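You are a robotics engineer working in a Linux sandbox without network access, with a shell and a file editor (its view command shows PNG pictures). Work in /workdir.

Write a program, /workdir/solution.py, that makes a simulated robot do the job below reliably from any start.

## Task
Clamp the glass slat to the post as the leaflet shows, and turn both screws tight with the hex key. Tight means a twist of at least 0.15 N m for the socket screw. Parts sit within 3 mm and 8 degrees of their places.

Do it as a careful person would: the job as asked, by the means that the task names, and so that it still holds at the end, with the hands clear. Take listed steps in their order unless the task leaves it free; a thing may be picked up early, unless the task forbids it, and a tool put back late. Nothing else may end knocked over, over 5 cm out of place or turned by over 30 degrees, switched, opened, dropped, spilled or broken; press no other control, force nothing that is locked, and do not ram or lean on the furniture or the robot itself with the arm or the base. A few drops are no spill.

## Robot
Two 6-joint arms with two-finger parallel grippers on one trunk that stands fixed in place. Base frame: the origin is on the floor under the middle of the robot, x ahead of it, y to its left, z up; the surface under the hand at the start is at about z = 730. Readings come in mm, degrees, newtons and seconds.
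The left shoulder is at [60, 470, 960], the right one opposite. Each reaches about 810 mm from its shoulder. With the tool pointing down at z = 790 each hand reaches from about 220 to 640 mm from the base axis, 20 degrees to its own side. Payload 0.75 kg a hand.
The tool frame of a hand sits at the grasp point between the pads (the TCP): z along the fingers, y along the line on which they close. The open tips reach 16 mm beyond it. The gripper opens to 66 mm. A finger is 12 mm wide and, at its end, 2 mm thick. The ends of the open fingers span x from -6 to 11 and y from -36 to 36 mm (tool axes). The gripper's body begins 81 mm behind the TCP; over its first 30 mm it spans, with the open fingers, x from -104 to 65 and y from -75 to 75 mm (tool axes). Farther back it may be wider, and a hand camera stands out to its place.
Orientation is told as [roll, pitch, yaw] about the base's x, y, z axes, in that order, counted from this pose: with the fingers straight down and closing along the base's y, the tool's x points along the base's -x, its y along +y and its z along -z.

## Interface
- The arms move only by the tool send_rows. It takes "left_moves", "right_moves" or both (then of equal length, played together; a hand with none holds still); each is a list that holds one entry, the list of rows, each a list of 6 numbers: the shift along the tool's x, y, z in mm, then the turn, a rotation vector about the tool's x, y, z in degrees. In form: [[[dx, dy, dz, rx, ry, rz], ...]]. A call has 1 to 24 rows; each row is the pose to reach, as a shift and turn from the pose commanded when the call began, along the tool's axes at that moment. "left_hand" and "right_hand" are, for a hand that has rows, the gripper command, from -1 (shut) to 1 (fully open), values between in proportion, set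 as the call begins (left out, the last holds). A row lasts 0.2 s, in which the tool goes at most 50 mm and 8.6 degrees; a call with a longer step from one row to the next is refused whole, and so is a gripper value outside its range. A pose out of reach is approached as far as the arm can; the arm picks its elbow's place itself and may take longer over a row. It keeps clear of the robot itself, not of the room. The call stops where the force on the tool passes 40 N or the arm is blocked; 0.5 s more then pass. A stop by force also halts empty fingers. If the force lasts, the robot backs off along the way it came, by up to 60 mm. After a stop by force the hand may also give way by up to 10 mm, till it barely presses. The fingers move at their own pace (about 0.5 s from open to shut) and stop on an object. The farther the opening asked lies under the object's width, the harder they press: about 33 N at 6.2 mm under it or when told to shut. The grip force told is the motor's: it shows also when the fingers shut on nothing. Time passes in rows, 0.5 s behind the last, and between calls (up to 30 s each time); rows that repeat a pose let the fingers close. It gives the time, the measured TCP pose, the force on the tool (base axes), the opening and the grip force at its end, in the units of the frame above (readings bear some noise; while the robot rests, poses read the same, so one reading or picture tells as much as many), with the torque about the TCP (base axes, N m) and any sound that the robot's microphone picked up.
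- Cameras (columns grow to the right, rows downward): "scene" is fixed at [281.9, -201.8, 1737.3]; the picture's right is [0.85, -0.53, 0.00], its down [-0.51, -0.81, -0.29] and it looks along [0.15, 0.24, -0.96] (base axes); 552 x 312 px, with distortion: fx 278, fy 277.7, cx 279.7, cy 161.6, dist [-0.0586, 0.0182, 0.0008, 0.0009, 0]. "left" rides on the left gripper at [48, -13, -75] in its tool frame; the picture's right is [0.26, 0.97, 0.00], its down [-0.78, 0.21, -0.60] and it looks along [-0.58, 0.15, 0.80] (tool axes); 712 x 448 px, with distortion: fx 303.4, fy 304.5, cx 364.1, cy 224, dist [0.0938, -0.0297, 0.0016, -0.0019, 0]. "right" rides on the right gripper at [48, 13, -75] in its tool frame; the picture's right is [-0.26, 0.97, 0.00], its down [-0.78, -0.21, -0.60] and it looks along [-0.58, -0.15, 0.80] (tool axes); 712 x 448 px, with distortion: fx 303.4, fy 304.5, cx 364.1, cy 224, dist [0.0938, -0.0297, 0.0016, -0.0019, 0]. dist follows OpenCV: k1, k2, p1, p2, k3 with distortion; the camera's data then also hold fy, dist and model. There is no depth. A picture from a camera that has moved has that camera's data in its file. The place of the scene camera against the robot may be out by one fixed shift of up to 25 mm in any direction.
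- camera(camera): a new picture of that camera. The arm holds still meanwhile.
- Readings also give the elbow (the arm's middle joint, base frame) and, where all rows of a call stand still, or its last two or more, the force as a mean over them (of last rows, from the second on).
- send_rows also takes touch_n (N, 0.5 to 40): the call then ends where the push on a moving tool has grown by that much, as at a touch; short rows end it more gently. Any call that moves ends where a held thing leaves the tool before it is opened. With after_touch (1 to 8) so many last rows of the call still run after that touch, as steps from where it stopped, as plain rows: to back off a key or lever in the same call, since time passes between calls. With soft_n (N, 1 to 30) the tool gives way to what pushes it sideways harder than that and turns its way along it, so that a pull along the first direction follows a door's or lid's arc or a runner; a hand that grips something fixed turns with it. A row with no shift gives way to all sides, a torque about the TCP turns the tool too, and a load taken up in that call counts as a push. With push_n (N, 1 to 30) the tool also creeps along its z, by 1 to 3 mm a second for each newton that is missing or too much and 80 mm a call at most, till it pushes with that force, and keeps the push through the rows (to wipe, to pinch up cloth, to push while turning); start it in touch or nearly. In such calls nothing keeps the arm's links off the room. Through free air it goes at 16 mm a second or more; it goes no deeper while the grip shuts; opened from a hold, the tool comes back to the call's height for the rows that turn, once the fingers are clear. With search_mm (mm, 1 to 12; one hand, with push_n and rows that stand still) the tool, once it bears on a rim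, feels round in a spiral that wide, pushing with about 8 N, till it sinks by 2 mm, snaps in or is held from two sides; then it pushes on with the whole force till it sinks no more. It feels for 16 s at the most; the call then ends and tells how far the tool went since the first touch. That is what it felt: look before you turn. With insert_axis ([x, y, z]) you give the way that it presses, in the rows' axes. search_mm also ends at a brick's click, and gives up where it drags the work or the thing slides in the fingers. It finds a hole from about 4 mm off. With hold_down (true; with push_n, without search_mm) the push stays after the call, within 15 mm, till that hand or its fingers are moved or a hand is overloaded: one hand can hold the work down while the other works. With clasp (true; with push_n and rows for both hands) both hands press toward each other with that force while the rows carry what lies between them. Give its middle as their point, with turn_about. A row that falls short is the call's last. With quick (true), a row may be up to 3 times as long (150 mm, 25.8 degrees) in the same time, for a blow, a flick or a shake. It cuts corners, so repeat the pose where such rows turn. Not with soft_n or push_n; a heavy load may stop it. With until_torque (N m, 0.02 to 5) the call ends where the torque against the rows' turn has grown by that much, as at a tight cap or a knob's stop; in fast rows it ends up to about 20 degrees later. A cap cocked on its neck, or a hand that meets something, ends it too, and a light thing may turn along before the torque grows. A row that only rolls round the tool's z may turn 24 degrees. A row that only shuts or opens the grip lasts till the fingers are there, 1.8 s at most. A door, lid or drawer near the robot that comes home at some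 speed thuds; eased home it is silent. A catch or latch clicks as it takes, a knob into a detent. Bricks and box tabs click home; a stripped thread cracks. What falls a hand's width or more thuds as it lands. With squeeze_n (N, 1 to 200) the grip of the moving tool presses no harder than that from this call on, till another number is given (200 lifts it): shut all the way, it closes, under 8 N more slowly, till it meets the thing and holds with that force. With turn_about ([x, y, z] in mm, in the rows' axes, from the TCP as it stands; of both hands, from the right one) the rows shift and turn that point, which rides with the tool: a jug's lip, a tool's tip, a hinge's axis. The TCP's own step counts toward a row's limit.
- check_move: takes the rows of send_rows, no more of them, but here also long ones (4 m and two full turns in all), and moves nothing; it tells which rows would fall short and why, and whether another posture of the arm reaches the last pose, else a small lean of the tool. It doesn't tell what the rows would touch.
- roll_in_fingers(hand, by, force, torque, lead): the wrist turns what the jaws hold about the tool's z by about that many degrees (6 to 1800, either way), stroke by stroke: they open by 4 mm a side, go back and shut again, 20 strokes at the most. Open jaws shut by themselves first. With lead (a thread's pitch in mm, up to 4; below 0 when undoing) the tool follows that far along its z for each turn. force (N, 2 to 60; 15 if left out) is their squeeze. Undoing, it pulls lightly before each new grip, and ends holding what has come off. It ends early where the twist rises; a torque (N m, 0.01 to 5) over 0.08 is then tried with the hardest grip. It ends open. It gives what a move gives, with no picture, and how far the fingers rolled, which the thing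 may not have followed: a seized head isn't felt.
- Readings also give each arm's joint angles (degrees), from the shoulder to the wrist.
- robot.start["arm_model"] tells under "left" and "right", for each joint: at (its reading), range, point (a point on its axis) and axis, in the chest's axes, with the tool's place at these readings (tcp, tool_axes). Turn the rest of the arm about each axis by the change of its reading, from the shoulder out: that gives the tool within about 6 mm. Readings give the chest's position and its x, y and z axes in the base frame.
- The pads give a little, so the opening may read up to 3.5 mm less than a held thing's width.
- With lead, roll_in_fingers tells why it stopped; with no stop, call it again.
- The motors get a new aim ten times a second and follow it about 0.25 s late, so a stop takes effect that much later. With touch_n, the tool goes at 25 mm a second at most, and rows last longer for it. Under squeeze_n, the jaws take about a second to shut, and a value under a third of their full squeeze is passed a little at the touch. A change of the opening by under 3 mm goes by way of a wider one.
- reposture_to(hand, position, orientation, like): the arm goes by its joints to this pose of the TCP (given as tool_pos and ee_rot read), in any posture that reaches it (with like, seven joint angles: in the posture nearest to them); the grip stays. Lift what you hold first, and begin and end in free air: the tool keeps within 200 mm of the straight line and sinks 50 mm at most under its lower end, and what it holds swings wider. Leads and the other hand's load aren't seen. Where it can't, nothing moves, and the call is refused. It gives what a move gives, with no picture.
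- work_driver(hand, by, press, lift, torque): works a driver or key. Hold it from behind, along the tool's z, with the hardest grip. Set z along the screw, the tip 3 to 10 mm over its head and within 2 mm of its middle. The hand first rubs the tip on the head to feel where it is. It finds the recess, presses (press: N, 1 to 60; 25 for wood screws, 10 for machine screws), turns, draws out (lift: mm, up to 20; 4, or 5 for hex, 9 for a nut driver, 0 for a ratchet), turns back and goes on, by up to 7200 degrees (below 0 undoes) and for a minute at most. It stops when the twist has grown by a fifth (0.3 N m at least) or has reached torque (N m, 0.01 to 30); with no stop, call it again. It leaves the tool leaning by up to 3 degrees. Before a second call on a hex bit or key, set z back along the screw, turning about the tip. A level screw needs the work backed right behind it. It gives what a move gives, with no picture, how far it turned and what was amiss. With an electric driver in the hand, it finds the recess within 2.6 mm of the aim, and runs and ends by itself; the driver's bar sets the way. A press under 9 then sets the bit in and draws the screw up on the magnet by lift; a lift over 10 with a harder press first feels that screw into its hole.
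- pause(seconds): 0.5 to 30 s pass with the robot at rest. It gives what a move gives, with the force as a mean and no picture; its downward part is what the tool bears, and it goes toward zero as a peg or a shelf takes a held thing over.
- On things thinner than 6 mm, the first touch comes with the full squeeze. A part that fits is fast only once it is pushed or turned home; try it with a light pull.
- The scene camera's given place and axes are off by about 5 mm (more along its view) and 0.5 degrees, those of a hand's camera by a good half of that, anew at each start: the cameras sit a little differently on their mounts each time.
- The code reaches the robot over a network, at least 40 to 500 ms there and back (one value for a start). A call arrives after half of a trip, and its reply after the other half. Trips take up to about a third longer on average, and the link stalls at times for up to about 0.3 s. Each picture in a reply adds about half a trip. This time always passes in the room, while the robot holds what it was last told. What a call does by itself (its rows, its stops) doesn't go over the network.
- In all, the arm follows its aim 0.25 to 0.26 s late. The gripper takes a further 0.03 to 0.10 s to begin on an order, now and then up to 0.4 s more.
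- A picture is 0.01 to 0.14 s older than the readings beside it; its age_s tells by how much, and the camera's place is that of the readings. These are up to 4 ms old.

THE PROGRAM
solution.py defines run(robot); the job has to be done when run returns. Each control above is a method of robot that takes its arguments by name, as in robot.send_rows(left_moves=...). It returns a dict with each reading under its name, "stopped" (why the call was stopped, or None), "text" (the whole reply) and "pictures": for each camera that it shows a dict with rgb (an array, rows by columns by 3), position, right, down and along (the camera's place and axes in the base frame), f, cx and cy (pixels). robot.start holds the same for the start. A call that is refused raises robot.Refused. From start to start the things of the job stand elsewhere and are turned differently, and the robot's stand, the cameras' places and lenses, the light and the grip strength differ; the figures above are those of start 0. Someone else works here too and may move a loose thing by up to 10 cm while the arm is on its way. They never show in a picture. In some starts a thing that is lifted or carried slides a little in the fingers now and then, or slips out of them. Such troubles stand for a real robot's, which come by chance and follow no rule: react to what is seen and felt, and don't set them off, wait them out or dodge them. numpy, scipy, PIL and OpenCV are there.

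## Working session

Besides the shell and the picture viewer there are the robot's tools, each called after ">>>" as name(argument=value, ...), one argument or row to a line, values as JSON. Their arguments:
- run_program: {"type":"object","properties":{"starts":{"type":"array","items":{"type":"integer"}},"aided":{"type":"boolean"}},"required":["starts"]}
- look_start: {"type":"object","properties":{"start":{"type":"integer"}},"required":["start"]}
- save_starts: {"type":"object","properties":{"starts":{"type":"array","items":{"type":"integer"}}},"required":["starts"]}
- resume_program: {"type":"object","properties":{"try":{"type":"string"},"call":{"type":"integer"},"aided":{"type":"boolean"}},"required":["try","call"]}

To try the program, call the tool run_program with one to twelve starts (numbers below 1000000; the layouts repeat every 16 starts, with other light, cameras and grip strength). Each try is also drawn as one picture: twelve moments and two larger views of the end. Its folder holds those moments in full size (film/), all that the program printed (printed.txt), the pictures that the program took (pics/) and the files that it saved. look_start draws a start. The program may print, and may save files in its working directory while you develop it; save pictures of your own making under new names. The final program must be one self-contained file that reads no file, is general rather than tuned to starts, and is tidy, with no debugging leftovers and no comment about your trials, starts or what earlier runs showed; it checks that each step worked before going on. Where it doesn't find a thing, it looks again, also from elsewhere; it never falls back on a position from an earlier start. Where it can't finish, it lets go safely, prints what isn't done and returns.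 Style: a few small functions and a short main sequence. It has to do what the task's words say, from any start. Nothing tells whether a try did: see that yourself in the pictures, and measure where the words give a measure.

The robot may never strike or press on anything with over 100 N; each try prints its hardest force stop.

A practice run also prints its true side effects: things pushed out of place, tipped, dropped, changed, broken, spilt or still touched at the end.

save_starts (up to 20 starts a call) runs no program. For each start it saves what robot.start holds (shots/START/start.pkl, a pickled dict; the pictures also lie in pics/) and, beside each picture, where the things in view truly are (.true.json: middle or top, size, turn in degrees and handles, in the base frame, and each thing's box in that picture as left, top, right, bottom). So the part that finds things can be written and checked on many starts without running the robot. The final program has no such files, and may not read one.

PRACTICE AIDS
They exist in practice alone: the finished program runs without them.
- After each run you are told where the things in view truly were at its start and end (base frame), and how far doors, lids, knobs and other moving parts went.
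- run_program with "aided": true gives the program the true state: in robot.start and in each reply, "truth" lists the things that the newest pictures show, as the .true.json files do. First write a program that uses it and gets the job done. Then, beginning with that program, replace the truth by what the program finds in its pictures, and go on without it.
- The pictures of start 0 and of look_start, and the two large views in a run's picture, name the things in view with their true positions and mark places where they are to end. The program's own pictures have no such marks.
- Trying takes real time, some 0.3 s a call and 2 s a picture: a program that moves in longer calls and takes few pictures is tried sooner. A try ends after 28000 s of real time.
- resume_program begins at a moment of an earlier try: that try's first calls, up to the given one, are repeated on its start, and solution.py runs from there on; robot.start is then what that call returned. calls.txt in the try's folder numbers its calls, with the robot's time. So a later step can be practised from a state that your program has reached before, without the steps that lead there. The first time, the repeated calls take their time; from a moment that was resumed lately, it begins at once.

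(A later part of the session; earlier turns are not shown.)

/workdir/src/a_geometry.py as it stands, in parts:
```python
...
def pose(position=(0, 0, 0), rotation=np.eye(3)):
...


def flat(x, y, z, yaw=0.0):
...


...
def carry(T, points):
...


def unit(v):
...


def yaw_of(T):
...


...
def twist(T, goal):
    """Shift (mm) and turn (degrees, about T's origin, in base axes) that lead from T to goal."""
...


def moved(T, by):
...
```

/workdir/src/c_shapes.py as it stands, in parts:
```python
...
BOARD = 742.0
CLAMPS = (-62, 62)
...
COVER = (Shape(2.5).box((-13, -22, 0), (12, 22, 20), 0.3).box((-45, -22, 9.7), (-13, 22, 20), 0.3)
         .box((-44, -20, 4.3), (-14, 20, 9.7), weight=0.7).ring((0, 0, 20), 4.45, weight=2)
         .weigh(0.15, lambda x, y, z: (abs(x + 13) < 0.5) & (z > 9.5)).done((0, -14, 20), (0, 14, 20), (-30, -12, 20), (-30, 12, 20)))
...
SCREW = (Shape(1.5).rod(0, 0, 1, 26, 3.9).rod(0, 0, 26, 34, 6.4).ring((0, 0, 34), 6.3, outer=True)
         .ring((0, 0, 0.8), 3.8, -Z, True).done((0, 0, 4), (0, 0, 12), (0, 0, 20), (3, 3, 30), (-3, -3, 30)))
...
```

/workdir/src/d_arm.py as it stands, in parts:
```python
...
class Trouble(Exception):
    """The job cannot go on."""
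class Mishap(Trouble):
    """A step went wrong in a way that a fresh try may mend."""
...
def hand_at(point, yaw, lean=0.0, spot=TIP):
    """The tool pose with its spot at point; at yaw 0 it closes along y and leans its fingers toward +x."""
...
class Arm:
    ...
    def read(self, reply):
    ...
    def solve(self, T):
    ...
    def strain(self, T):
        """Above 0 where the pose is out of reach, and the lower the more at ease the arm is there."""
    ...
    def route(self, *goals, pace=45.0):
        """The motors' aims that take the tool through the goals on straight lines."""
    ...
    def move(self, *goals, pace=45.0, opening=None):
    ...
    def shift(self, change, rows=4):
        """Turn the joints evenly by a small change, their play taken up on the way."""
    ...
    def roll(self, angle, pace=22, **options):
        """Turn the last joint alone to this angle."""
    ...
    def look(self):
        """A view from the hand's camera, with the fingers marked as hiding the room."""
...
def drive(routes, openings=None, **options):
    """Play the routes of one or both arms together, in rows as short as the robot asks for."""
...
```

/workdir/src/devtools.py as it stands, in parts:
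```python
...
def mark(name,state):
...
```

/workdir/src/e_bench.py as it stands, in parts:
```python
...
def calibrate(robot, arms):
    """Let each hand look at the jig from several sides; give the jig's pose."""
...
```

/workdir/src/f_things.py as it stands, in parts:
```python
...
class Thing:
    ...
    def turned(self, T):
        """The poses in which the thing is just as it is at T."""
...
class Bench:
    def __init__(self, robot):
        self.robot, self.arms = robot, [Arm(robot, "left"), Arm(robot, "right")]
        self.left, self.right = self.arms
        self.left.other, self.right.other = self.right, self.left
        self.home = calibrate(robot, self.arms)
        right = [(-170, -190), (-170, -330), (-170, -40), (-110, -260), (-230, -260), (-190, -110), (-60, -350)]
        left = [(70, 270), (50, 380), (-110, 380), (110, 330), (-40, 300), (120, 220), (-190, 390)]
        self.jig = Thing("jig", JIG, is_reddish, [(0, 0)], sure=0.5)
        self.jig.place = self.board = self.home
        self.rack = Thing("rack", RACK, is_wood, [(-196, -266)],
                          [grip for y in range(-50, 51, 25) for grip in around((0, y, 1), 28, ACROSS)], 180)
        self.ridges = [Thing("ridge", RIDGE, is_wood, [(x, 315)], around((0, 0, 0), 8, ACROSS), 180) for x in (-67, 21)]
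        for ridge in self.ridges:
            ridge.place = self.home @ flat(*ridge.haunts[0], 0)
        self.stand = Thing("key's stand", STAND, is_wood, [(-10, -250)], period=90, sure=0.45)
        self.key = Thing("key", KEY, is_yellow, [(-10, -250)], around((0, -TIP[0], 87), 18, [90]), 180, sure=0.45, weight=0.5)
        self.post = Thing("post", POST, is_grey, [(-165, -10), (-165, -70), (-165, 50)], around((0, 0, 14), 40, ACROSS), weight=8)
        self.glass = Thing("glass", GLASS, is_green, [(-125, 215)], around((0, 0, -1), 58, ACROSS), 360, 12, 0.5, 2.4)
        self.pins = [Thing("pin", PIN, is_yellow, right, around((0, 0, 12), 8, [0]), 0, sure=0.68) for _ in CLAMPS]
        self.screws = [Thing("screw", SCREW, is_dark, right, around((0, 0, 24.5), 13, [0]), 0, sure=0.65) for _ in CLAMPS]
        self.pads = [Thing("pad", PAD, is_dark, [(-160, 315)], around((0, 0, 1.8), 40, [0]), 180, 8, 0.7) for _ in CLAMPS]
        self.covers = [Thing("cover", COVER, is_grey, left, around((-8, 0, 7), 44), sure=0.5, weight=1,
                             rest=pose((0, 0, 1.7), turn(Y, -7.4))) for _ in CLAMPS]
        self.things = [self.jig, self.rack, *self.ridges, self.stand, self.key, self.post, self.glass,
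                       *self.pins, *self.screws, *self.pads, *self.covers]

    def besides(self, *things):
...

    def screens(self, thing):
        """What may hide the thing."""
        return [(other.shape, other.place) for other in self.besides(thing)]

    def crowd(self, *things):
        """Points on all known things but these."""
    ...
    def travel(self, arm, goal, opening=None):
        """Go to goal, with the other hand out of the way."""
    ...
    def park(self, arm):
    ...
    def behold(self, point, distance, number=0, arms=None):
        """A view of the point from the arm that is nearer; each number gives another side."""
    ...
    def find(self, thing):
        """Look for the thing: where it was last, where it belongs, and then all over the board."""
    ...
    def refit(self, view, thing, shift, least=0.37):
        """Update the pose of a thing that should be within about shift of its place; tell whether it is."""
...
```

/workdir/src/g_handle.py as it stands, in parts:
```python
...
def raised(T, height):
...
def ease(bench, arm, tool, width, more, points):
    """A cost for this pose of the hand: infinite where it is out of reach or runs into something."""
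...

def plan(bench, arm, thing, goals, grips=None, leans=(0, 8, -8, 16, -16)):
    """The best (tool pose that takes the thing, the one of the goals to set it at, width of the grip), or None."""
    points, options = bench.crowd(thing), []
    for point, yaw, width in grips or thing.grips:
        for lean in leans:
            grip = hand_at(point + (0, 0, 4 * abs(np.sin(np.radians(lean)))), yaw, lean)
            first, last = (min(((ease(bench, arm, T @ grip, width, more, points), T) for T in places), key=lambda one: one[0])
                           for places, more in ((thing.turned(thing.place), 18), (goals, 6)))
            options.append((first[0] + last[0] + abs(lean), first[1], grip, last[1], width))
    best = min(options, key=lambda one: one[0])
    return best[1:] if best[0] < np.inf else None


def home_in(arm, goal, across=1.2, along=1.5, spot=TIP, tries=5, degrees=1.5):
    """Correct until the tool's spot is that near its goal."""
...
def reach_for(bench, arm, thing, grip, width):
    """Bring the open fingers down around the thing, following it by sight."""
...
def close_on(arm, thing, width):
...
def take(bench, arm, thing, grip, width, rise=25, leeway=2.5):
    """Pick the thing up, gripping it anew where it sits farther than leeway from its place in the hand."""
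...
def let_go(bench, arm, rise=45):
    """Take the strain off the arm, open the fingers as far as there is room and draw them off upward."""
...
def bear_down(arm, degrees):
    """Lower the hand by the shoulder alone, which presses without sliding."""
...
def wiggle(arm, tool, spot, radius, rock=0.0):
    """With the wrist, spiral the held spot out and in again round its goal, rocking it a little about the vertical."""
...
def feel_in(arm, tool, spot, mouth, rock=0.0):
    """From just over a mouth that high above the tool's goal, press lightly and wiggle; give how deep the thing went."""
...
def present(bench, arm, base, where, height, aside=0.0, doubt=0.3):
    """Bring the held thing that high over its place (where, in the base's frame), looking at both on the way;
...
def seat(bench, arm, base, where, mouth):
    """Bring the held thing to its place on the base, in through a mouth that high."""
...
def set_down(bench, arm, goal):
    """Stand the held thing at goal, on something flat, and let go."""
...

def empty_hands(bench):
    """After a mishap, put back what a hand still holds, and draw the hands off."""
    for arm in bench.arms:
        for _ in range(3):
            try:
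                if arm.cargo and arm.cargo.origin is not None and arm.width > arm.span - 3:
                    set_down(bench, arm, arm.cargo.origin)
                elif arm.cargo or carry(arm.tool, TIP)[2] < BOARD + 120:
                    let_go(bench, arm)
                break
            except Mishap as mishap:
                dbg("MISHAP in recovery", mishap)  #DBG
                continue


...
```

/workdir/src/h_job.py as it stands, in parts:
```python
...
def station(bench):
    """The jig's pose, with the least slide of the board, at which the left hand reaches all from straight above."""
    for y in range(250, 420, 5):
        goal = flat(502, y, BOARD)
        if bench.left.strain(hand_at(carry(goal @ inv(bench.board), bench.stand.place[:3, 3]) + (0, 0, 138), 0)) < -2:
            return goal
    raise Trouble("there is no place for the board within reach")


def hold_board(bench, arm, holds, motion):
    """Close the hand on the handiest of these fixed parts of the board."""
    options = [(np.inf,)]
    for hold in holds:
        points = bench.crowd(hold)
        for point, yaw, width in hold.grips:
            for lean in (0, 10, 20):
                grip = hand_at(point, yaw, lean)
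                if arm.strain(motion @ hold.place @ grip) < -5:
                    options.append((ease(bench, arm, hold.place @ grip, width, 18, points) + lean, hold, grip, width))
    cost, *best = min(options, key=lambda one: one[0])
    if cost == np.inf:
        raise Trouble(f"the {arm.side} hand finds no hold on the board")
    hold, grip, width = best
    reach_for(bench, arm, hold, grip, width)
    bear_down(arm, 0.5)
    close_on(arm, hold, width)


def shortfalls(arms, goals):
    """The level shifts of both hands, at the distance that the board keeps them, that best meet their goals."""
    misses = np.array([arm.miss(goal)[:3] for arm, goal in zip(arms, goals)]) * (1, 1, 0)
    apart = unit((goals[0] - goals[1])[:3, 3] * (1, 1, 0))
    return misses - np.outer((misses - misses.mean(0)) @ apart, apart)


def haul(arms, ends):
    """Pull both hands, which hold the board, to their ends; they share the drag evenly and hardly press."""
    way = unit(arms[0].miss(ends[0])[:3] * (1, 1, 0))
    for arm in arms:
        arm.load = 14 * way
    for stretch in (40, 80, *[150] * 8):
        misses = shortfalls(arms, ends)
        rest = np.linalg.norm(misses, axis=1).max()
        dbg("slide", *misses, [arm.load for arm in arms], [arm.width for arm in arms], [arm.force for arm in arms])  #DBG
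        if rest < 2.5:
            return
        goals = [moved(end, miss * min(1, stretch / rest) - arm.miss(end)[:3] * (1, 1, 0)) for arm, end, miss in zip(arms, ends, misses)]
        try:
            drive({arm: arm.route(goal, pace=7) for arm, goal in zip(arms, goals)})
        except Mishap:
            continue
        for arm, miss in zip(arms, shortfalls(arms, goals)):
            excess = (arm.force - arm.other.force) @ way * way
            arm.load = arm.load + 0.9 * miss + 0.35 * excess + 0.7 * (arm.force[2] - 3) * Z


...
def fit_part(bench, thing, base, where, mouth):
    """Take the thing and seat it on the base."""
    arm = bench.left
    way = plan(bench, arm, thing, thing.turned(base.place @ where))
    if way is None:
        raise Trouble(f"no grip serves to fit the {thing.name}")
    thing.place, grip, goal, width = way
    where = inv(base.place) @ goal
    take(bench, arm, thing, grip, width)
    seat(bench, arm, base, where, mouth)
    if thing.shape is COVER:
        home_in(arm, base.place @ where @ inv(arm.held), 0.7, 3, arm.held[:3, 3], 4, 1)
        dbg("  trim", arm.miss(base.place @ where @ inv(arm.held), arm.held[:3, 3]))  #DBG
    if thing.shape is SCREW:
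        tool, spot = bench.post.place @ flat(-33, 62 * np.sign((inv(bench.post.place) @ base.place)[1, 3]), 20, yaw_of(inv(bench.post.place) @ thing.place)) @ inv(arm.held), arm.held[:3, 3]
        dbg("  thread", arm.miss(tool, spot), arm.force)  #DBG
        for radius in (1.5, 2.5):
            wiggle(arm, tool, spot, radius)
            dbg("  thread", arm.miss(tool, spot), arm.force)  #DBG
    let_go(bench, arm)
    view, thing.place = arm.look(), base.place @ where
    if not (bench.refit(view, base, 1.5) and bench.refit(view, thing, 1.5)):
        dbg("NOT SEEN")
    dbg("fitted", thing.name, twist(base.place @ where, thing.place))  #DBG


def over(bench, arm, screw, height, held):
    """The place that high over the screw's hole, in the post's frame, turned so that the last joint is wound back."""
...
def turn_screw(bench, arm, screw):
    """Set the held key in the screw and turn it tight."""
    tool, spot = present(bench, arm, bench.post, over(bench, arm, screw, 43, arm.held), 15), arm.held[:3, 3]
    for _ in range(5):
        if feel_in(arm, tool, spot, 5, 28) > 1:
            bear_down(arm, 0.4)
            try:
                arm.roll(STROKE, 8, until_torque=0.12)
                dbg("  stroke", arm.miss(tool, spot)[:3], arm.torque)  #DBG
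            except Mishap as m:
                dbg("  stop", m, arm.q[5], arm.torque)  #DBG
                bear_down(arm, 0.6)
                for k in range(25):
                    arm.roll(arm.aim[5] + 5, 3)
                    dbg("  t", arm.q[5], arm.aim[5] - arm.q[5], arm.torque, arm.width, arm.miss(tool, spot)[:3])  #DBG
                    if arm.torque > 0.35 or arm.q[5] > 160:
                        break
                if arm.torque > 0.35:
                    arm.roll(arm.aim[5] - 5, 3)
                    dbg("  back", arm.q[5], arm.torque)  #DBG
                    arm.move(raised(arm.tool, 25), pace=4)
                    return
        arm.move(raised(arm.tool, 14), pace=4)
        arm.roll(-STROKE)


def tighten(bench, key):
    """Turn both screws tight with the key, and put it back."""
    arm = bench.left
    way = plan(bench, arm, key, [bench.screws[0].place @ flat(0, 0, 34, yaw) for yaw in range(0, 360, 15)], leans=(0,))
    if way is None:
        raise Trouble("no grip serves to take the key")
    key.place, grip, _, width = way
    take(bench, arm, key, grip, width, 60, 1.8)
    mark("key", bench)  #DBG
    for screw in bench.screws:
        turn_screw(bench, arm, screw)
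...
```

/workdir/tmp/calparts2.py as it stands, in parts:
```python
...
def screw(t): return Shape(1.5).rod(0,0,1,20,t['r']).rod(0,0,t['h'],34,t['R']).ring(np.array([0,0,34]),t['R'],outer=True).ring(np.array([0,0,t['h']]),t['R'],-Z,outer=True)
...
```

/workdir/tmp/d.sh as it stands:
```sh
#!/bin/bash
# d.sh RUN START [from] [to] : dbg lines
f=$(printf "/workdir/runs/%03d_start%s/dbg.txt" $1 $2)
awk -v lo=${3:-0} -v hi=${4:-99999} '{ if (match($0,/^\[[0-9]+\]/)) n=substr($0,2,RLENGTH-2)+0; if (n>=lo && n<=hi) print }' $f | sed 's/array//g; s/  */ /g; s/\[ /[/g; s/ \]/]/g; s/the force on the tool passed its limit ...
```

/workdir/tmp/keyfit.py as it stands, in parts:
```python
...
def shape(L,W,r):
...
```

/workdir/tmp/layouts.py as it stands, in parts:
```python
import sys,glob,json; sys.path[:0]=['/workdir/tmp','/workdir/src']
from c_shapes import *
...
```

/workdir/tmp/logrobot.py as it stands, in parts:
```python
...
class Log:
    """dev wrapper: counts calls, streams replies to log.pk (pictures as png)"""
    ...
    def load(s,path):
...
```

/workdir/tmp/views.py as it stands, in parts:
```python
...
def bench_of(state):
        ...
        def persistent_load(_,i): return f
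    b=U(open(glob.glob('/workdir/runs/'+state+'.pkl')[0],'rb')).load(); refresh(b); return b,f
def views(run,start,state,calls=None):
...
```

```bash
cd /workdir; W=150 tmp/d.sh 39 0 | grep -v "  off\|  open\|  width"; python3 tmp/tr.py 39 0 511 640 screw | cut -c1-160 | sed 's/screw //g; s/ t0//g' | paste -sd' '
```

```text
[515] refit key 0.78 [7.4 -3.2 2.2]
[517] refit key 0.66 [0.05 -0.11 -0.34]
[520] reach key [-0.33 0.7 0.54 0.04 0.22 0.31]
[522] width 17.0 18
[523] gripped 0.69 [0.14 -0.27 -0.06 0. -0.01 0.22] [0.22 -0.27 -1.9]
[524] lift [-0.31 -0.12 -7.73 0.61 0.87 0.42]
[524] MARK key
[529] hold key 0.38 0.56 17.0 [-0.02 0.04 2.8 0. 0.07 -0.07]
[529] refit post 0.8 [0.12 -0.37 -0.07]
[531] hold key 0.61 0.61 17.0 [-0.02 0.01 -0.02 -0. -0. -0.03]
[531] refit post 0.73 [0.08 0.16 -0.01]
[535] hover [0.66 -0.44 -0.15 -0.06 -0.21 -0.14]
[536] feel 2.2 [0.11 -0.82 0.3 -0.3 -0.4 -0.14] [-2.3 0.8 5.]
[537] ! send_rows None | left hand out of reach, approached as far as the arm can: row 17 (row 17: joint 6 at its end (1 is at the shoulder); short by
[537] feel 3.2 [2.02 -1.32 3.58 -0.16 -1.19 -24.22] [-2.4 0.5 4.8]
[540] ! send_rows stopped in row 12 (left hand): the torque grew by the amount asked; the commanded pose is now the measured one | 
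[540] stop stopped in row 12 (left hand): the torque grew by the amount asked; the commanded pose is now the measured one 98.2 -0.08
[542] t 102.07 1.14 0.07 17.0 [0.78 -0.33 1.03]
[543] t 105.95 2.25 0.28 17.0 [0.72 -0.08 1.04]
[544] t 110.68 2.52 0.41 17.0 [0.82 0.14 1.14]
[545] back 107.73 -0.04
[551] hold key 0.53 0.53 17.0 [-0.16 -0.14 -0.04 -0. -0. -0.08]
[551] refit post 0.64 [0.24 0.06 0.18]
[553] hold key 0.66 0.66 17.0 [-0.07 0.18 -0.06 0. -0. -0.44]
[553] refit post 0.65 [0.18 -0.14 -0.06]
[557] hover [2.6 -0.26 2.12 -0.08 -0.54 -0.16]
[558] feel 2.2 [1.78 -1.17 2.38 -0.36 -0.58 -0.16] [-2.9 2.2 2.7]
[559] ! send_rows None | left hand out of reach, approached as far as the arm can: row 17 (row 17: joint 6 at its end (1 is at the shoulder); short by
[560] feel 3.2 [0.53 -0.4 5.72 0.01 -0.82 -24.34] [-1.6 0.6 3.4]
[562] ! send_rows stopped in row 7 (left hand): the torque grew by the amount asked; the commanded pose is now the measured one | 
[562] stop stopped in row 7 (left hand): the torque grew by the amount asked; the commanded pose is now the measured one -125.43 -0.02
[564] t -122.19 1.75 0.25 17.0 [0.02 0.63 1.36]
[565] t -117.42 1.98 0.33 17.0 [0.01 0.7 1.37]
[566] t -112.72 2.29 0.39 17.0 [0.26 0.71 1.37]
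[567] back -115.63 -0.06
[572] hold key 0.54 0.54 17.0 [0.49 -0.04 0.05 -0. -0. -0.15]
[572] refit key's stand 0.68 [0.41 -0.1 -0.08]
[574] hold key 0.63 0.63 17.0 [0.12 -0.09 0.02 -0. 0. -0.1]
[574] refit key's stand 0.63 [0.14 0.38 0.12]
[578] hover [-4.39 1.26 -3.63 0.37 0.66 0.02]
[579] feel 2.2 [-3.5 0.42 0.89 -0.15 0.08 0.04] [1. -0.7 11.]
[580] feel 3.2 [-2.43 0. 0.98 -0.16 -0.13 0.05] [6.2 -4.9 11.4]
[581] feel 4.4 [3.65 -4.11 10.05 -1.1 -1.5 0.08] [-11.4 10.7 -2.9]
[583] home [1.68 -2.25 -23.16 -0.36 -0.29 -0.62] [2.7 -3.8 1.8]
[585] home [3.16 -3.71 -7.15 -0.77 -0.7 -0.16] [-7.5 7. -0.8]
[587] home [1.66 -1.4 1.06 -0.15 -0.22 -0.12] [-3.7 3.5 6.5]
[589] open 43.3 [-1.9 1.7 0.9] [495.27 91.75 844.38]
[590] off [0.29 -0.74 -4.51 -0.11 0.02 -0.35]
[590] MARK tight
[590] cpu 4.35
511 519,399,791 y72 | 518,275,791 y-34 551 519,275,791 y56
```

```bash
cd /workdir
python3 - <<'E'
def sub(path,a,b,n=1):
    s=open(path).read(); assert a in s,(path,a); open(path,'w').write(s.replace(a,b) if n==0 else s.replace(a,b,n))
f='src/f_things.py'; g='src/g_handle.py'
sub(f,"        self.home = calibrate(robot, self.arms)\n","        self.home = self.board = None                       # the jig's pose at the start, and the same riding on the board\n")
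sub(f,"        self.jig.place = self.board = self.home\n","")
sub(f,'''        for ridge in self.ridges:
            ridge.place = self.home @ flat(*ridge.haunts[0], 0)
''','')
sub(f,'''    def screens(self, thing):''','''    def shift(self, motion, *but):
        """Note that the board has moved so, with all that is on it."""
        self.board = motion @ self.board
        for thing in self.besides(*but):
            thing.place = motion @ thing.place

    def screens(self, thing):''')
s=open(g).read(); a=s.index('def empty_hands(')
s=s[:a]+'''def put_back(bench, arm):
    """Return the held thing to where it was taken from."""
    if arm.cargo is bench.key:
        bench.stand.place = flat(*bench.key.origin[:3, 3], yaw_of(bench.stand.place))
        seat(bench, arm, bench.stand, inv(bench.stand.place) @ bench.key.origin, 45)
        let_go(bench, arm, 70)
    else:
        set_down(bench, arm, arm.cargo.origin)


def empty_hands(bench):
    """Put back what a hand still carries, and draw the hands off the work."""
    for arm in bench.arms:
        for attempt in range(4):
            try:
                if arm.cargo and arm.cargo.origin is not None and arm.width > arm.span - 3 and attempt < 3:
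                    put_back(bench, arm)
                elif arm.cargo or carry(arm.tool, TIP)[2] < BOARD + 120:
                    let_go(bench, arm, 60)
                break
            except Mishap:
                dbg("MISHAP in recovery")  #DBG
                continue


def persist(bench, thing, step, *args):
    """Do a step with a thing; after a mishap, let go, find the thing again and start over."""
    for attempt in range(6):
        try:
            if attempt:
                bench.find(thing)
            return step(bench, thing, *args)
        except Mishap as mishap:
            dbg("MISHAP", mishap)  #DBG
            reason = mishap
            empty_hands(bench)
    raise Trouble(str(reason))


def relocate(bench, thing, motion=pose()):
    """Set the thing down on a free part of the board that will be handy for the left hand after the motion."""
    spots = [carry(bench.board, (x, y, thing.shape.low[2])) for x in range(-230, 91, 20) for y in range(-370, 381, 20)
             if not (x < 30 and 150 < y < 365)]
    spots = [spot for spot in spots if 330 < np.linalg.norm((carry(motion, spot) - bench.left.shoulder)[:2]) < 550 and all(
        other.shape.gap(other.place, spot[None]) > thing.shape.radius + 22 for other in bench.besides(thing))]
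    for arm in bench.arms:
        near = sorted(spots, key=lambda spot: np.linalg.norm(spot - thing.place[:3, 3]) + np.linalg.norm(spot - arm.shoulder))
        goals = [flat(*spot, yaw) @ flat(*-thing.shape.middle[:2], 0) @ thing.rest for spot in near[:9:2] for yaw in range(0, 360, 30)]
        way = goals and plan(bench, arm, thing, goals, range(-36, 37, 6))
        if way:
            thing.place, grip, goal, width = way
            take(bench, arm, thing, grip, width)
            return set_down(bench, arm, goal)
    raise Trouble(f"no grip serves to move the {thing.name}")
'''
s=s.replace("def plan(bench, arm, thing, goals, grips=None, leans=(0, 8, -8, 16, -16)):","def plan(bench, arm, thing, goals, leans=(0, 8, -8, 16, -16, 24, -24)):").replace("in grips or thing.grips:","in thing.grips:")
open(g,'w').write(s)
E
cat > src/h_board.py <<'E'
from g_handle import *

# ---------------------------------------------------------------- sliding the board


def station(bench):
    """The jig's pose, with the least slide of the board, at which the left hand reaches all from straight above."""
    for y in range(250, 420, 5):
        goal = flat(502, y, BOARD)
        if bench.left.strain(hand_at(carry(goal @ inv(bench.board), bench.stand.place[:3, 3]) + (0, 0, 138), 0)) < -2:
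            return goal
    raise Trouble("there is no place for the board within reach")


def board_hold(bench, arm, holds, motion):
    """The handiest (fixed part of the board, grip, width) by which to make the motion, or None."""
    options = [(np.inf, None)]
    for hold in holds:
        points = bench.crowd(hold)
        for point, yaw, width in hold.grips:
            for lean in (0, 10, 20):
                grip = hand_at(point, yaw, lean)
                if arm.strain(motion @ hold.place @ grip) < -5:
                    options.append((ease(bench, arm, hold.place @ grip, width, 18, points) + lean, (hold, grip, width)))
    return min(options, key=lambda one: one[0])[1]


def shortfalls(arms, goals):
    """The level shifts of both hands, at the distance that the board keeps them, that best meet their goals."""
    misses = np.array([arm.miss(goal)[:3] for arm, goal in zip(arms, goals)]) * (1, 1, 0)
    apart = unit((goals[0] - goals[1])[:3, 3] * (1, 1, 0))
    return misses - np.outer((misses - misses.mean(0)) @ apart, apart)


def haul(arms, ends):
    """Pull both hands, which hold the board, to their ends; they share the drag evenly and hardly press."""
    way = unit(arms[0].miss(ends[0])[:3] * (1, 1, 0))
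    for arm in arms:
        arm.load = 14 * way
    for stretch in (40, 80, *[150] * 8):
        misses = shortfalls(arms, ends)
        rest = np.linalg.norm(misses, axis=1).max()
        dbg("slide", *misses, [arm.load for arm in arms], [arm.width for arm in arms], [arm.force for arm in arms])  #DBG
        if rest < 2.5 or any(arm.width < arm.span - 3 for arm in arms):
            return
        goals = [moved(end, miss * min(1, stretch / rest) - arm.miss(end)[:3] * (1, 1, 0)) for arm, end, miss in zip(arms, ends, misses)]
        try:
            drive({arm: arm.route(goal, pace=7) for arm, goal in zip(arms, goals)})
        except Mishap:
            continue
        for arm, miss in zip(arms, shortfalls(arms, goals)):
            excess = (arm.force - arm.other.force) @ way * way
            arm.load = arm.load + 0.9 * miss + 0.35 * excess + 0.7 * (arm.force[2] - 3) * Z


def between_hands(bench):
    """A level frame midway between the fingertips of both hands."""
    left, right = (carry(arm.tool, TIP) for arm in bench.arms)
    return flat(*(left + right)[:2] / 2, 0, np.degrees(np.arctan2(*(left - right)[1::-1])))


def drag_board(bench, motion):
    """Take hold of the board with both hands and move it so."""
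    for arm, holds in zip(bench.arms, (bench.ridges, [bench.rack])):
        way = board_hold(bench, arm, holds, motion)
        if way is None:
            raise Trouble(f"the {arm.side} hand finds no hold on the board")
        reach_for(bench, arm, *way)
        bear_down(arm, 0.5)
        close_on(arm, way[0], way[2])
    before, places = between_hands(bench), [arm.cargo.place for arm in bench.arms]
    haul(bench.arms, [motion @ arm.tool for arm in bench.arms])
    motion = between_hands(bench) @ inv(before)
    bench.shift(motion)
    for arm, place in zip(bench.arms, places):
        arm.hold(arm.cargo, motion @ place)


def slide_board(bench, goal, leeway):
    """Slide the board, with all that is on it, until the jig is within leeway of goal."""
    for _ in range(4):
        try:
            drag_board(bench, goal @ inv(bench.jig.place))
        except Mishap:
            dbg("MISHAP in the slide")  #DBG
            pass
        empty_hands(bench)
        reckoned = bench.jig.place
        for number in (0, 1):
            if not bench.refit(bench.behold(bench.jig.place[:3, 3], 280, number), bench.jig, 4):
                bench.find(bench.jig)
        bench.shift(bench.jig.place @ inv(reckoned), bench.jig)
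        dbg("slid", twist(bench.jig.place, goal))  #DBG
        if np.linalg.norm(twist(bench.jig.place, goal) * (1, 1, 0, 0, 0, 2)) < leeway:
            return
    if np.linalg.norm(twist(bench.jig.place, goal)[:2]) > 20:
        raise Trouble("the board does not slide")


def rides_well(bench, cover, motion):
    """Whether the cover will come along with the board, to a place from which the left hand can fit it."""
    x, y, _ = carry(inv(bench.board) @ cover.place, cover.shape.middle)
    if not (-250 < x < 110 and abs(y) < 420):
        return False
    bench.shift(motion)
    way = plan(bench, bench.left, cover, [bench.board @ flat(12, 0, 38)], (0, 8, -8))
    bench.shift(inv(motion))
    return way is not None


def bring_near(bench):
    """Clear the board's holds and rim of covers, and slide it before the left arm."""
    goal = station(bench)
    motion = goal @ inv(bench.jig.place)
    for cover in sorted(bench.covers, key=lambda cover: np.linalg.norm((cover.place - bench.ridges[0].place)[:3, 3])):
        if not (rides_well(bench, cover, motion) and board_hold(bench, bench.left, bench.ridges, motion)):
            persist(bench, cover, relocate, motion)
    slide_board(bench, goal, 14)


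def slide_home(bench):
    slide_board(bench, bench.home, 5)
    for arm in bench.arms:
        bench.park(arm)
E
cat > src/i_job.py <<'E'
from h_board import *

# ---------------------------------------------------------------- the steps of the leaflet

STROKE = 152                                                # degrees either way that the last joint is turned
TIGHT = 0.3                                                 # N m as read: well over what the task asks


def survey(bench):
    """Gauge the arms by the jig, and find all the things, the tall ones first."""
    bench.home = bench.board = bench.jig.place = calibrate(bench.robot, bench.arms)
    for ridge in bench.ridges:
        ridge.place = bench.board @ flat(*ridge.haunts[0], 0)
    for thing in (bench.stand, bench.key, bench.rack, bench.post, *bench.pins, *bench.screws, bench.glass, *bench.pads, *bench.covers):
        bench.find(thing)


def sits_at(thing, goal):
    """Whether the thing is at goal, or at a pose that is the same for it."""
    return min(np.linalg.norm(carry(T, thing.shape.skin) - carry(goal, thing.shape.skin), axis=1).max()
               for T in thing.turned(thing.place)) < 5


def screw_hole(bench, screw, height):
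    """The place that high in the hole for this screw, in the post's frame."""
    return flat(-33, 62 * np.sign(carry(inv(bench.post.place), screw.place[:3, 3])[1]), height)


def find_thread(bench, arm):
    """Wiggle the held screw, and its cover with it, until its end sinks into the mouth of the thread."""
    spot = arm.held[:3, 3]
    tool = moved(arm.tool, (bench.post.place @ screw_hole(bench, arm.cargo, 20) - arm.cargo.place)[:3, 3])
    for radius in (1.6, 2.4, 3.2):
        bear_down(arm, 0.3)
        wiggle(arm, tool, spot, radius)
        dbg("  thread", arm.miss(tool, spot)[:3], arm.force)  #DBG
        if arm.miss(tool, spot)[2] > 1.5:
            return


def confirm(bench, arm, thing, base, where):
    """Look, from up to three sides, whether the thing has stayed at its place on the base."""
    for number in range(3):
        view = bench.behold(thing.place[:3, 3], 150 + thing.shape.radius, number, [arm]) if number else arm.look()
        bench.refit(view, base, 1.5)
        thing.place = base.place @ where
        if bench.refit(view, thing, 1.5, 0.33) and sits_at(thing, base.place @ where):
            dbg("fitted", thing.name, twist(base.place @ where, thing.place))  #DBG
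            return
    raise Mishap(f"the {thing.name} is not at its place")


def fit_part(bench, thing, base, where, mouth):
    """Take the thing and seat it on the base, in through a mouth that high."""
    arm = bench.left
    if sits_at(thing, base.place @ where):
        return
    way = plan(bench, arm, thing, thing.turned(base.place @ where))
    if way is None:
        relocate(bench, thing)
        raise Mishap(f"no grip serves to fit the {thing.name}")
    thing.place, grip, goal, width = way
    where = inv(base.place) @ goal
    take(bench, arm, thing, grip, width)
    seat(bench, arm, base, where, mouth)
    if thing.shape is COVER:
        home_in(arm, base.place @ where @ inv(arm.held), 0.7, 3, arm.held[:3, 3], 4, 1)
    if thing.shape is SCREW:
        find_thread(bench, arm)
        base, where = bench.post, screw_hole(bench, thing, 18.7)
    let_go(bench, arm)
    confirm(bench, arm, thing, base, where)


def wound_back(bench, arm, where, held, angle):
    """The place on the post turned so that, with the held pose there, the arm's last joint is at -angle."""
    return where @ flat(0, 0, 0, angle + arm.solve(bench.post.place @ where @ inv(held))[5])


def run_down(bench, screw):
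    """Spin the screw down with a light grip, until the fingers find no head where it stood."""
    arm, spot = bench.left, TIP * Z
    grip = hand_at((0, 0, 0), 0, spot=spot)
    where = wound_back(bench, arm, screw_hole(bench, screw, 44), inv(grip), STROKE) @ grip
    bench.travel(arm, raised(bench.post.place @ where, 35), opening=24)
    bench.refit(arm.look(), bench.post, 1)
    tool = bench.post.place @ where
    arm.move(raised(tool, 14), pace=8)
    home_in(arm, raised(tool, 14), 1.5, 2, spot)
    for strokes in (6, 3, 4, 4):
        arm.move(tool, pace=3, opening=24)
        for stroke in range(strokes):
            home_in(arm, tool, 0.9, 1.2, spot, 5, 3)
            arm.grip(0, squeeze_n=5)
            if strokes < 6 and stroke == 0:
                wiggle(arm, tool, spot, 2.5)
            arm.roll(STROKE)
            dbg("  rolled", arm.miss(tool, spot)[:3], arm.width, arm.torque)  #DBG
            arm.grip(24)
            arm.roll(-STROKE)
        arm.move(raised(tool, 7), pace=3)
        home_in(arm, raised(tool, 7), 1.5, 0.8, spot, 5, 3)
        arm.grip(0, squeeze_n=8)
        width = arm.width
        dbg("  gauge", width, arm.miss(tool, spot)[:3])  #DBG
        arm.grip(24)
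        if width < 6:
            screw.place = bench.post.place @ screw_hole(bench, screw, 14)
            return arm.move(raised(tool, 40), pace=5)
    raise Trouble("a screw does not take")


def turn_home(arm):
    """Turn the key on as far as the hand can, and by small steps once it bites; tell whether the screw is tight."""
    try:
        arm.roll(STROKE, 8, until_torque=0.12)
        return False
    except Mishap as stop:
        if "torque" not in str(stop):
            raise
    bear_down(arm, 0.6)
    while arm.q[5] < STROKE + 8:
        arm.roll(arm.aim[5] + 3.5, 2)
        dbg("  t", arm.q[5], arm.aim[5] - arm.q[5], arm.torque, arm.width)  #DBG
        if arm.torque > TIGHT or arm.aim[5] - arm.q[5] > 6:
            tight = arm.torque > TIGHT
            arm.roll(arm.q[5] - 1)
            return tight
    return False


def turn_screw(bench, arm, screw):
    """Set the held key in the screw and turn it tight."""
    for attempt in range(8):
        if attempt % 3 == 0:
            where = wound_back(bench, arm, screw_hole(bench, screw, 42.5), arm.held, STROKE - 28)
            tool, spot = present(bench, arm, bench.post, where, 15), arm.held[:3, 3]
        tight = False
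        if feel_in(arm, tool, spot, 5.5, 28) > 1.5:
            bear_down(arm, 0.4)
            tight = turn_home(arm)
        arm.move(raised(arm.tool, 16), pace=4)
        if tight:
            return
        arm.roll(28 - STROKE)
    raise Mishap("a screw does not come tight")


def tighten(bench, key, loose):
    """Turn the loose screws tight with the key, and put it back."""
    arm = bench.left
    if not loose and sits_at(key, key.origin):
        return
    way = plan(bench, arm, key, [bench.screws[0].place @ flat(0, 0, 34, yaw) for yaw in range(0, 360, 15)], [0])
    if way is None:
        raise Trouble("no grip serves to take the key")
    key.place, grip, _, width = way
    take(bench, arm, key, grip, width, 60, 1.8)
    while loose:
        turn_screw(bench, arm, loose[0])
        loose.pop(0)
    put_back(bench, arm)
    confirm(bench, arm, key, bench.stand, inv(bench.stand.place) @ key.origin)


def steps(bench):
    """The job as a list of (what, function, its further arguments)."""
    def fit(what, things, base, x, ys, z, mouth):
        return [(what, persist, thing, fit_part, base, flat(x, y, z), mouth) for thing, y in zip(things, ys)]

    return [("find the parts", survey),
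            ("bring the board within reach", bring_near),
            *fit("set the post in the jig", [bench.post], bench.jig, 45, [0], 18, 11),
            *fit("put in a pin", bench.pins, bench.post, -62, CLAMPS, 2.5, 7.5),
            *fit("lay a pad", bench.pads, bench.post, -62, CLAMPS, 10, 17.5),
            *fit("lay the glass", [bench.glass], bench.post, -76.5, [0], 16, 11.5),
            *fit("lay a cover", bench.covers, bench.post, -33, CLAMPS, 20, 3.5),
            *[("put in a screw", persist, screw, fit_part, cover, pose(), 20) for screw, cover in zip(bench.screws, bench.covers)],
            *[("run a screw down", run_down, screw) for screw in bench.screws],
            ("turn the screws tight and put the key back", persist, bench.key, tighten, list(bench.screws)),
            ("slide the board back", slide_home)]


def run(robot):
    bench = Bench(robot)
    todo = steps(bench)
    try:
        while todo:
            _, step, *arguments = todo[0]
            step(bench, *arguments)
            todo.pop(0)
    except (Trouble, robot.Refused) as trouble:
        print(f"Stopped: {trouble}. Not done: {'; '.join(what for what, *_ in todo)}.")
        if bench.board is not None:
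            empty_hands(bench)
E
rm src/h_job.py
cat > tmp/steps.py <<'E'
import sys,time,glob,traceback; sys.path[:0]=['/workdir/tmp','/workdir/src']
from i_job import *
from logrobot import Log
NAMES='found slid post pin1 pins pad1 pads glass cover1 covers screw1 screws down1 down tight home'.split()
def refresh(b):
    """give a pickled bench the current definitions of its things"""
    import f_things
    keep=f_things.Arm
    arms=iter(b.arms); f_things.Arm=lambda *a:next(arms)
    new=Bench(b.robot); f_things.Arm=keep
    olds=b.things
    for old,t in zip(b.things,new.things): t.place=old.place; t.origin=getattr(old,'origin',None)
    new.board=b.board; new.home=b.home
    for k,v in b.__dict__.items(): new.__dict__.setdefault(k,v)
    b.__dict__=new.__dict__
    for a in b.arms:
        if not hasattr(a,'cargo'): a.cargo,a.held,a.span=None,None,0; a.load=a.load*Z
        if a.cargo: a.cargo=b.things[olds.index(a.cargo)]
def go(robot,state=None,until=None,steps=steps):
    try:
        if state:
            path=glob.glob('/workdir/runs/'+state+'.pkl')[0]; n,done=path[:-4].split('_')[-2:]
            robot=Log(robot,int(n)); b=robot.load(path); refresh(b); first=NAMES.index(done)+1
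        else: robot=Log(robot); b=Bench(robot); first=0
        for name,(what,f,*args) in list(zip(NAMES,steps(b)))[first:]:
            f(b,*args); mark(name,b)
            if name==until: break
    except Exception: dbg('CRASH',' '.join(l.strip().split('/')[-1].replace('", line','') for l in traceback.format_exc().split('\n') if 'File' in l)[-250:],traceback.format_exc().split('\n')[-2])
    dbg('cpu',time.process_time())
E
cat tmp/layouts.py | head -30; ls shots/3 shots/3/pics; python3 -c "
import json;print(json.load(open('/workdir/shots/12/pics/000_scene.true.json')))" | cut -c1-1500
```

```text
import sys,glob,json; sys.path[:0]=['/workdir/tmp','/workdir/src']
from c_shapes import *
def truth(s):
    out={}
    for f in sorted(glob.glob(f'/workdir/shots/{s}/pics/*.true.json')):
        d=json.load(open(f)); L=d if isinstance(d,list) else d.get('things',d)
        for t in L:
            c=t.get('centre') or t.get('middle')
            out[(t['name'],round(c[0]),round(c[1]))]=t
    return list(out.values())
if __name__=='__main__':
    W=np.full((4*330,4*400,3),255,np.uint8)
    for s in range(16):
        T=truth(s); im=np.full((330,400,3),255,np.uint8); k=.36
        P=lambda p:(int(200-(p[1]+20)*k),int(325-(p[0]-0)*k*1.0))
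        j=[t for t in T if 'jig' in t['name']][0]['centre']
        def rect(M,lo,hi,col,th=1): cv2.polylines(im,[np.int32([P(carry(M,(x,y,0))) for x,y in ((lo[0],lo[1]),(hi[0],lo[1]),(hi[0],hi[1]),(lo[0],hi[1]))])],True,col,th)
        J=flat(j[0],j[1],0); rect(J,(-270,-430),(130,430),(180,180,180)); rect(J,(-85,-145),(85,145),(0,100,255),2); rect(J,(-210,-331),(-182,-201),(0,150,150)); rect(J,(-28,-268),(8,-232),(0,150,150)); rect(J,(-230,186),(-20,244),(0,180,0))
        for sg in (1,-1):
            for r,c in ((500,(255,150,150)),(590,(200,200,255))): cv2.circle(im,P((60,470*sg)),int(r*k),c)
        for t in T:
            c=t['centre']; n=t['name']
            if 'post' in n and 'clamp' in n:
                M=flat(c[0],c[1],0,t['yaw']+90)@flat(29,0,0); rect(M,(-20,-115),(20,115),(0,0,0),2); rect(M,(-78,40),(-20,84),(0,0,0)); rect(M,(-78,-84),(-20,-40),(0,0,0))
                m=M[:2,3]; print(s,'jig',j[:2],'tube',m.round(),'yaw',round(wrap(t['yaw']+90)),'lever R',round(np.hypot(m[0]-60,m[1]+470)),'L',round(np.hypot(m[0]-60,m[1]-470)))
            if 'pin' in n: cv2.circle(im,P(c),3,(0,190,220),-1)
            if 'screw' in n: cv2.circle(im,P(c),3,(0,0,0),-1)
            if 'cover' in n: rect(flat(c[0],c[1],0,t['yaw']+90),(-28,-22),(28,22),(90,90,90))
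            if 'pad' in n: rect(flat(c[0],c[1],0,t['yaw']+90),(-15,-20),(15,20),(0,0,0))
        cv2.putText(im,str(s),(5,20),0,.7,(0,0,255),2); W[s//4*330:s//4*330+330,s%4*400:s%4*400+400]=im
shots/3:
pics
start.pkl

shots/3/pics:
000_left.json
000_left.png
000_left.true.json
000_right.json
000_right.png
000_right.true.json
000_scene.json
000_scene.png
000_scene.true.json
{'time_s': 0.0, 'things': [{'name': 'clamp post', 'centre': [413.0, -38.0, 762.0], 'size': [230.0, 98.0, 40.0], 'yaw': 86.0, 'tilt': 0, 'foot_top_z': [742.0, 782.0], 'box': [259, 174, 321, 215]}, {'name': 'glass slat', 'centre': [458.0, 125.0, 758.0], 'size': [210.0, 58.0, 8.0], 'yaw': 0.0, 'tilt': 0, 'foot_top_z': [754.0, 762.0], 'box': [219, 168, 257, 227]}, {'name': 'safety pin', 'centre': [333.0, -111.0, 754.0], 'size': [8.0, 8.0, 25.0], 'yaw': -5.0, 'tilt': 0, 'foot_top_z': [742.0, 767.0]}, {'name': 'rubber pad', 'centre': [388.0, 225.0, 753.0], 'size': [40.0, 30.0, 6.0], 'yaw': -90.0, 'tilt': 0, 'foot_top_z': [750.0, 756.0], 'box': [210, 224, 222, 235]}, {'name': 'clamp cover', 'centre': [716.0, 206.0, 749.0], 'size': [44.0, 57.0, 20.0], 'yaw': 80.0, 'tilt': 30, 'foot_top_z': [726.0, 772.0], 'box': [185, 135, 198, 151]}, {'name': 'safety pin', 'centre': [397.0, -442.0, 754.0], 'size': [8.0, 8.0, 25.0], 'yaw': 96.0, 'tilt': 0, 'foot_top_z': [742.0, 767.0]}, {'name': 'rubber pad', 'centre': [458.0, 225.0, 753.0], 'size': [40.0, 30.0, 6.0], 'yaw': -90.0, 'tilt': 0, 'foot_top_z': [750.0, 756.0], 'box': [203, 204, 217, 217]}, {'name': 'clamp cover', 'centre': [685.0, 304.0, 751.0], 'size': [44.0, 57.0, 20.0], 'yaw': 63.0, 'tilt': 7, 'foot_top_z': [738.0, 765.0], 'box': [159, 151, 175, 169]}, {'name': 'socket screw', 'centre': [467.0, -417.0, 759.0], 'size': [13.0, 13.0, 34.0], 'yaw': 28.0, 'tilt': 0,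 'foot_top_z': [742.0, 776.0]}, {'name': 'socket screw', 'centre': [364.0, -
```

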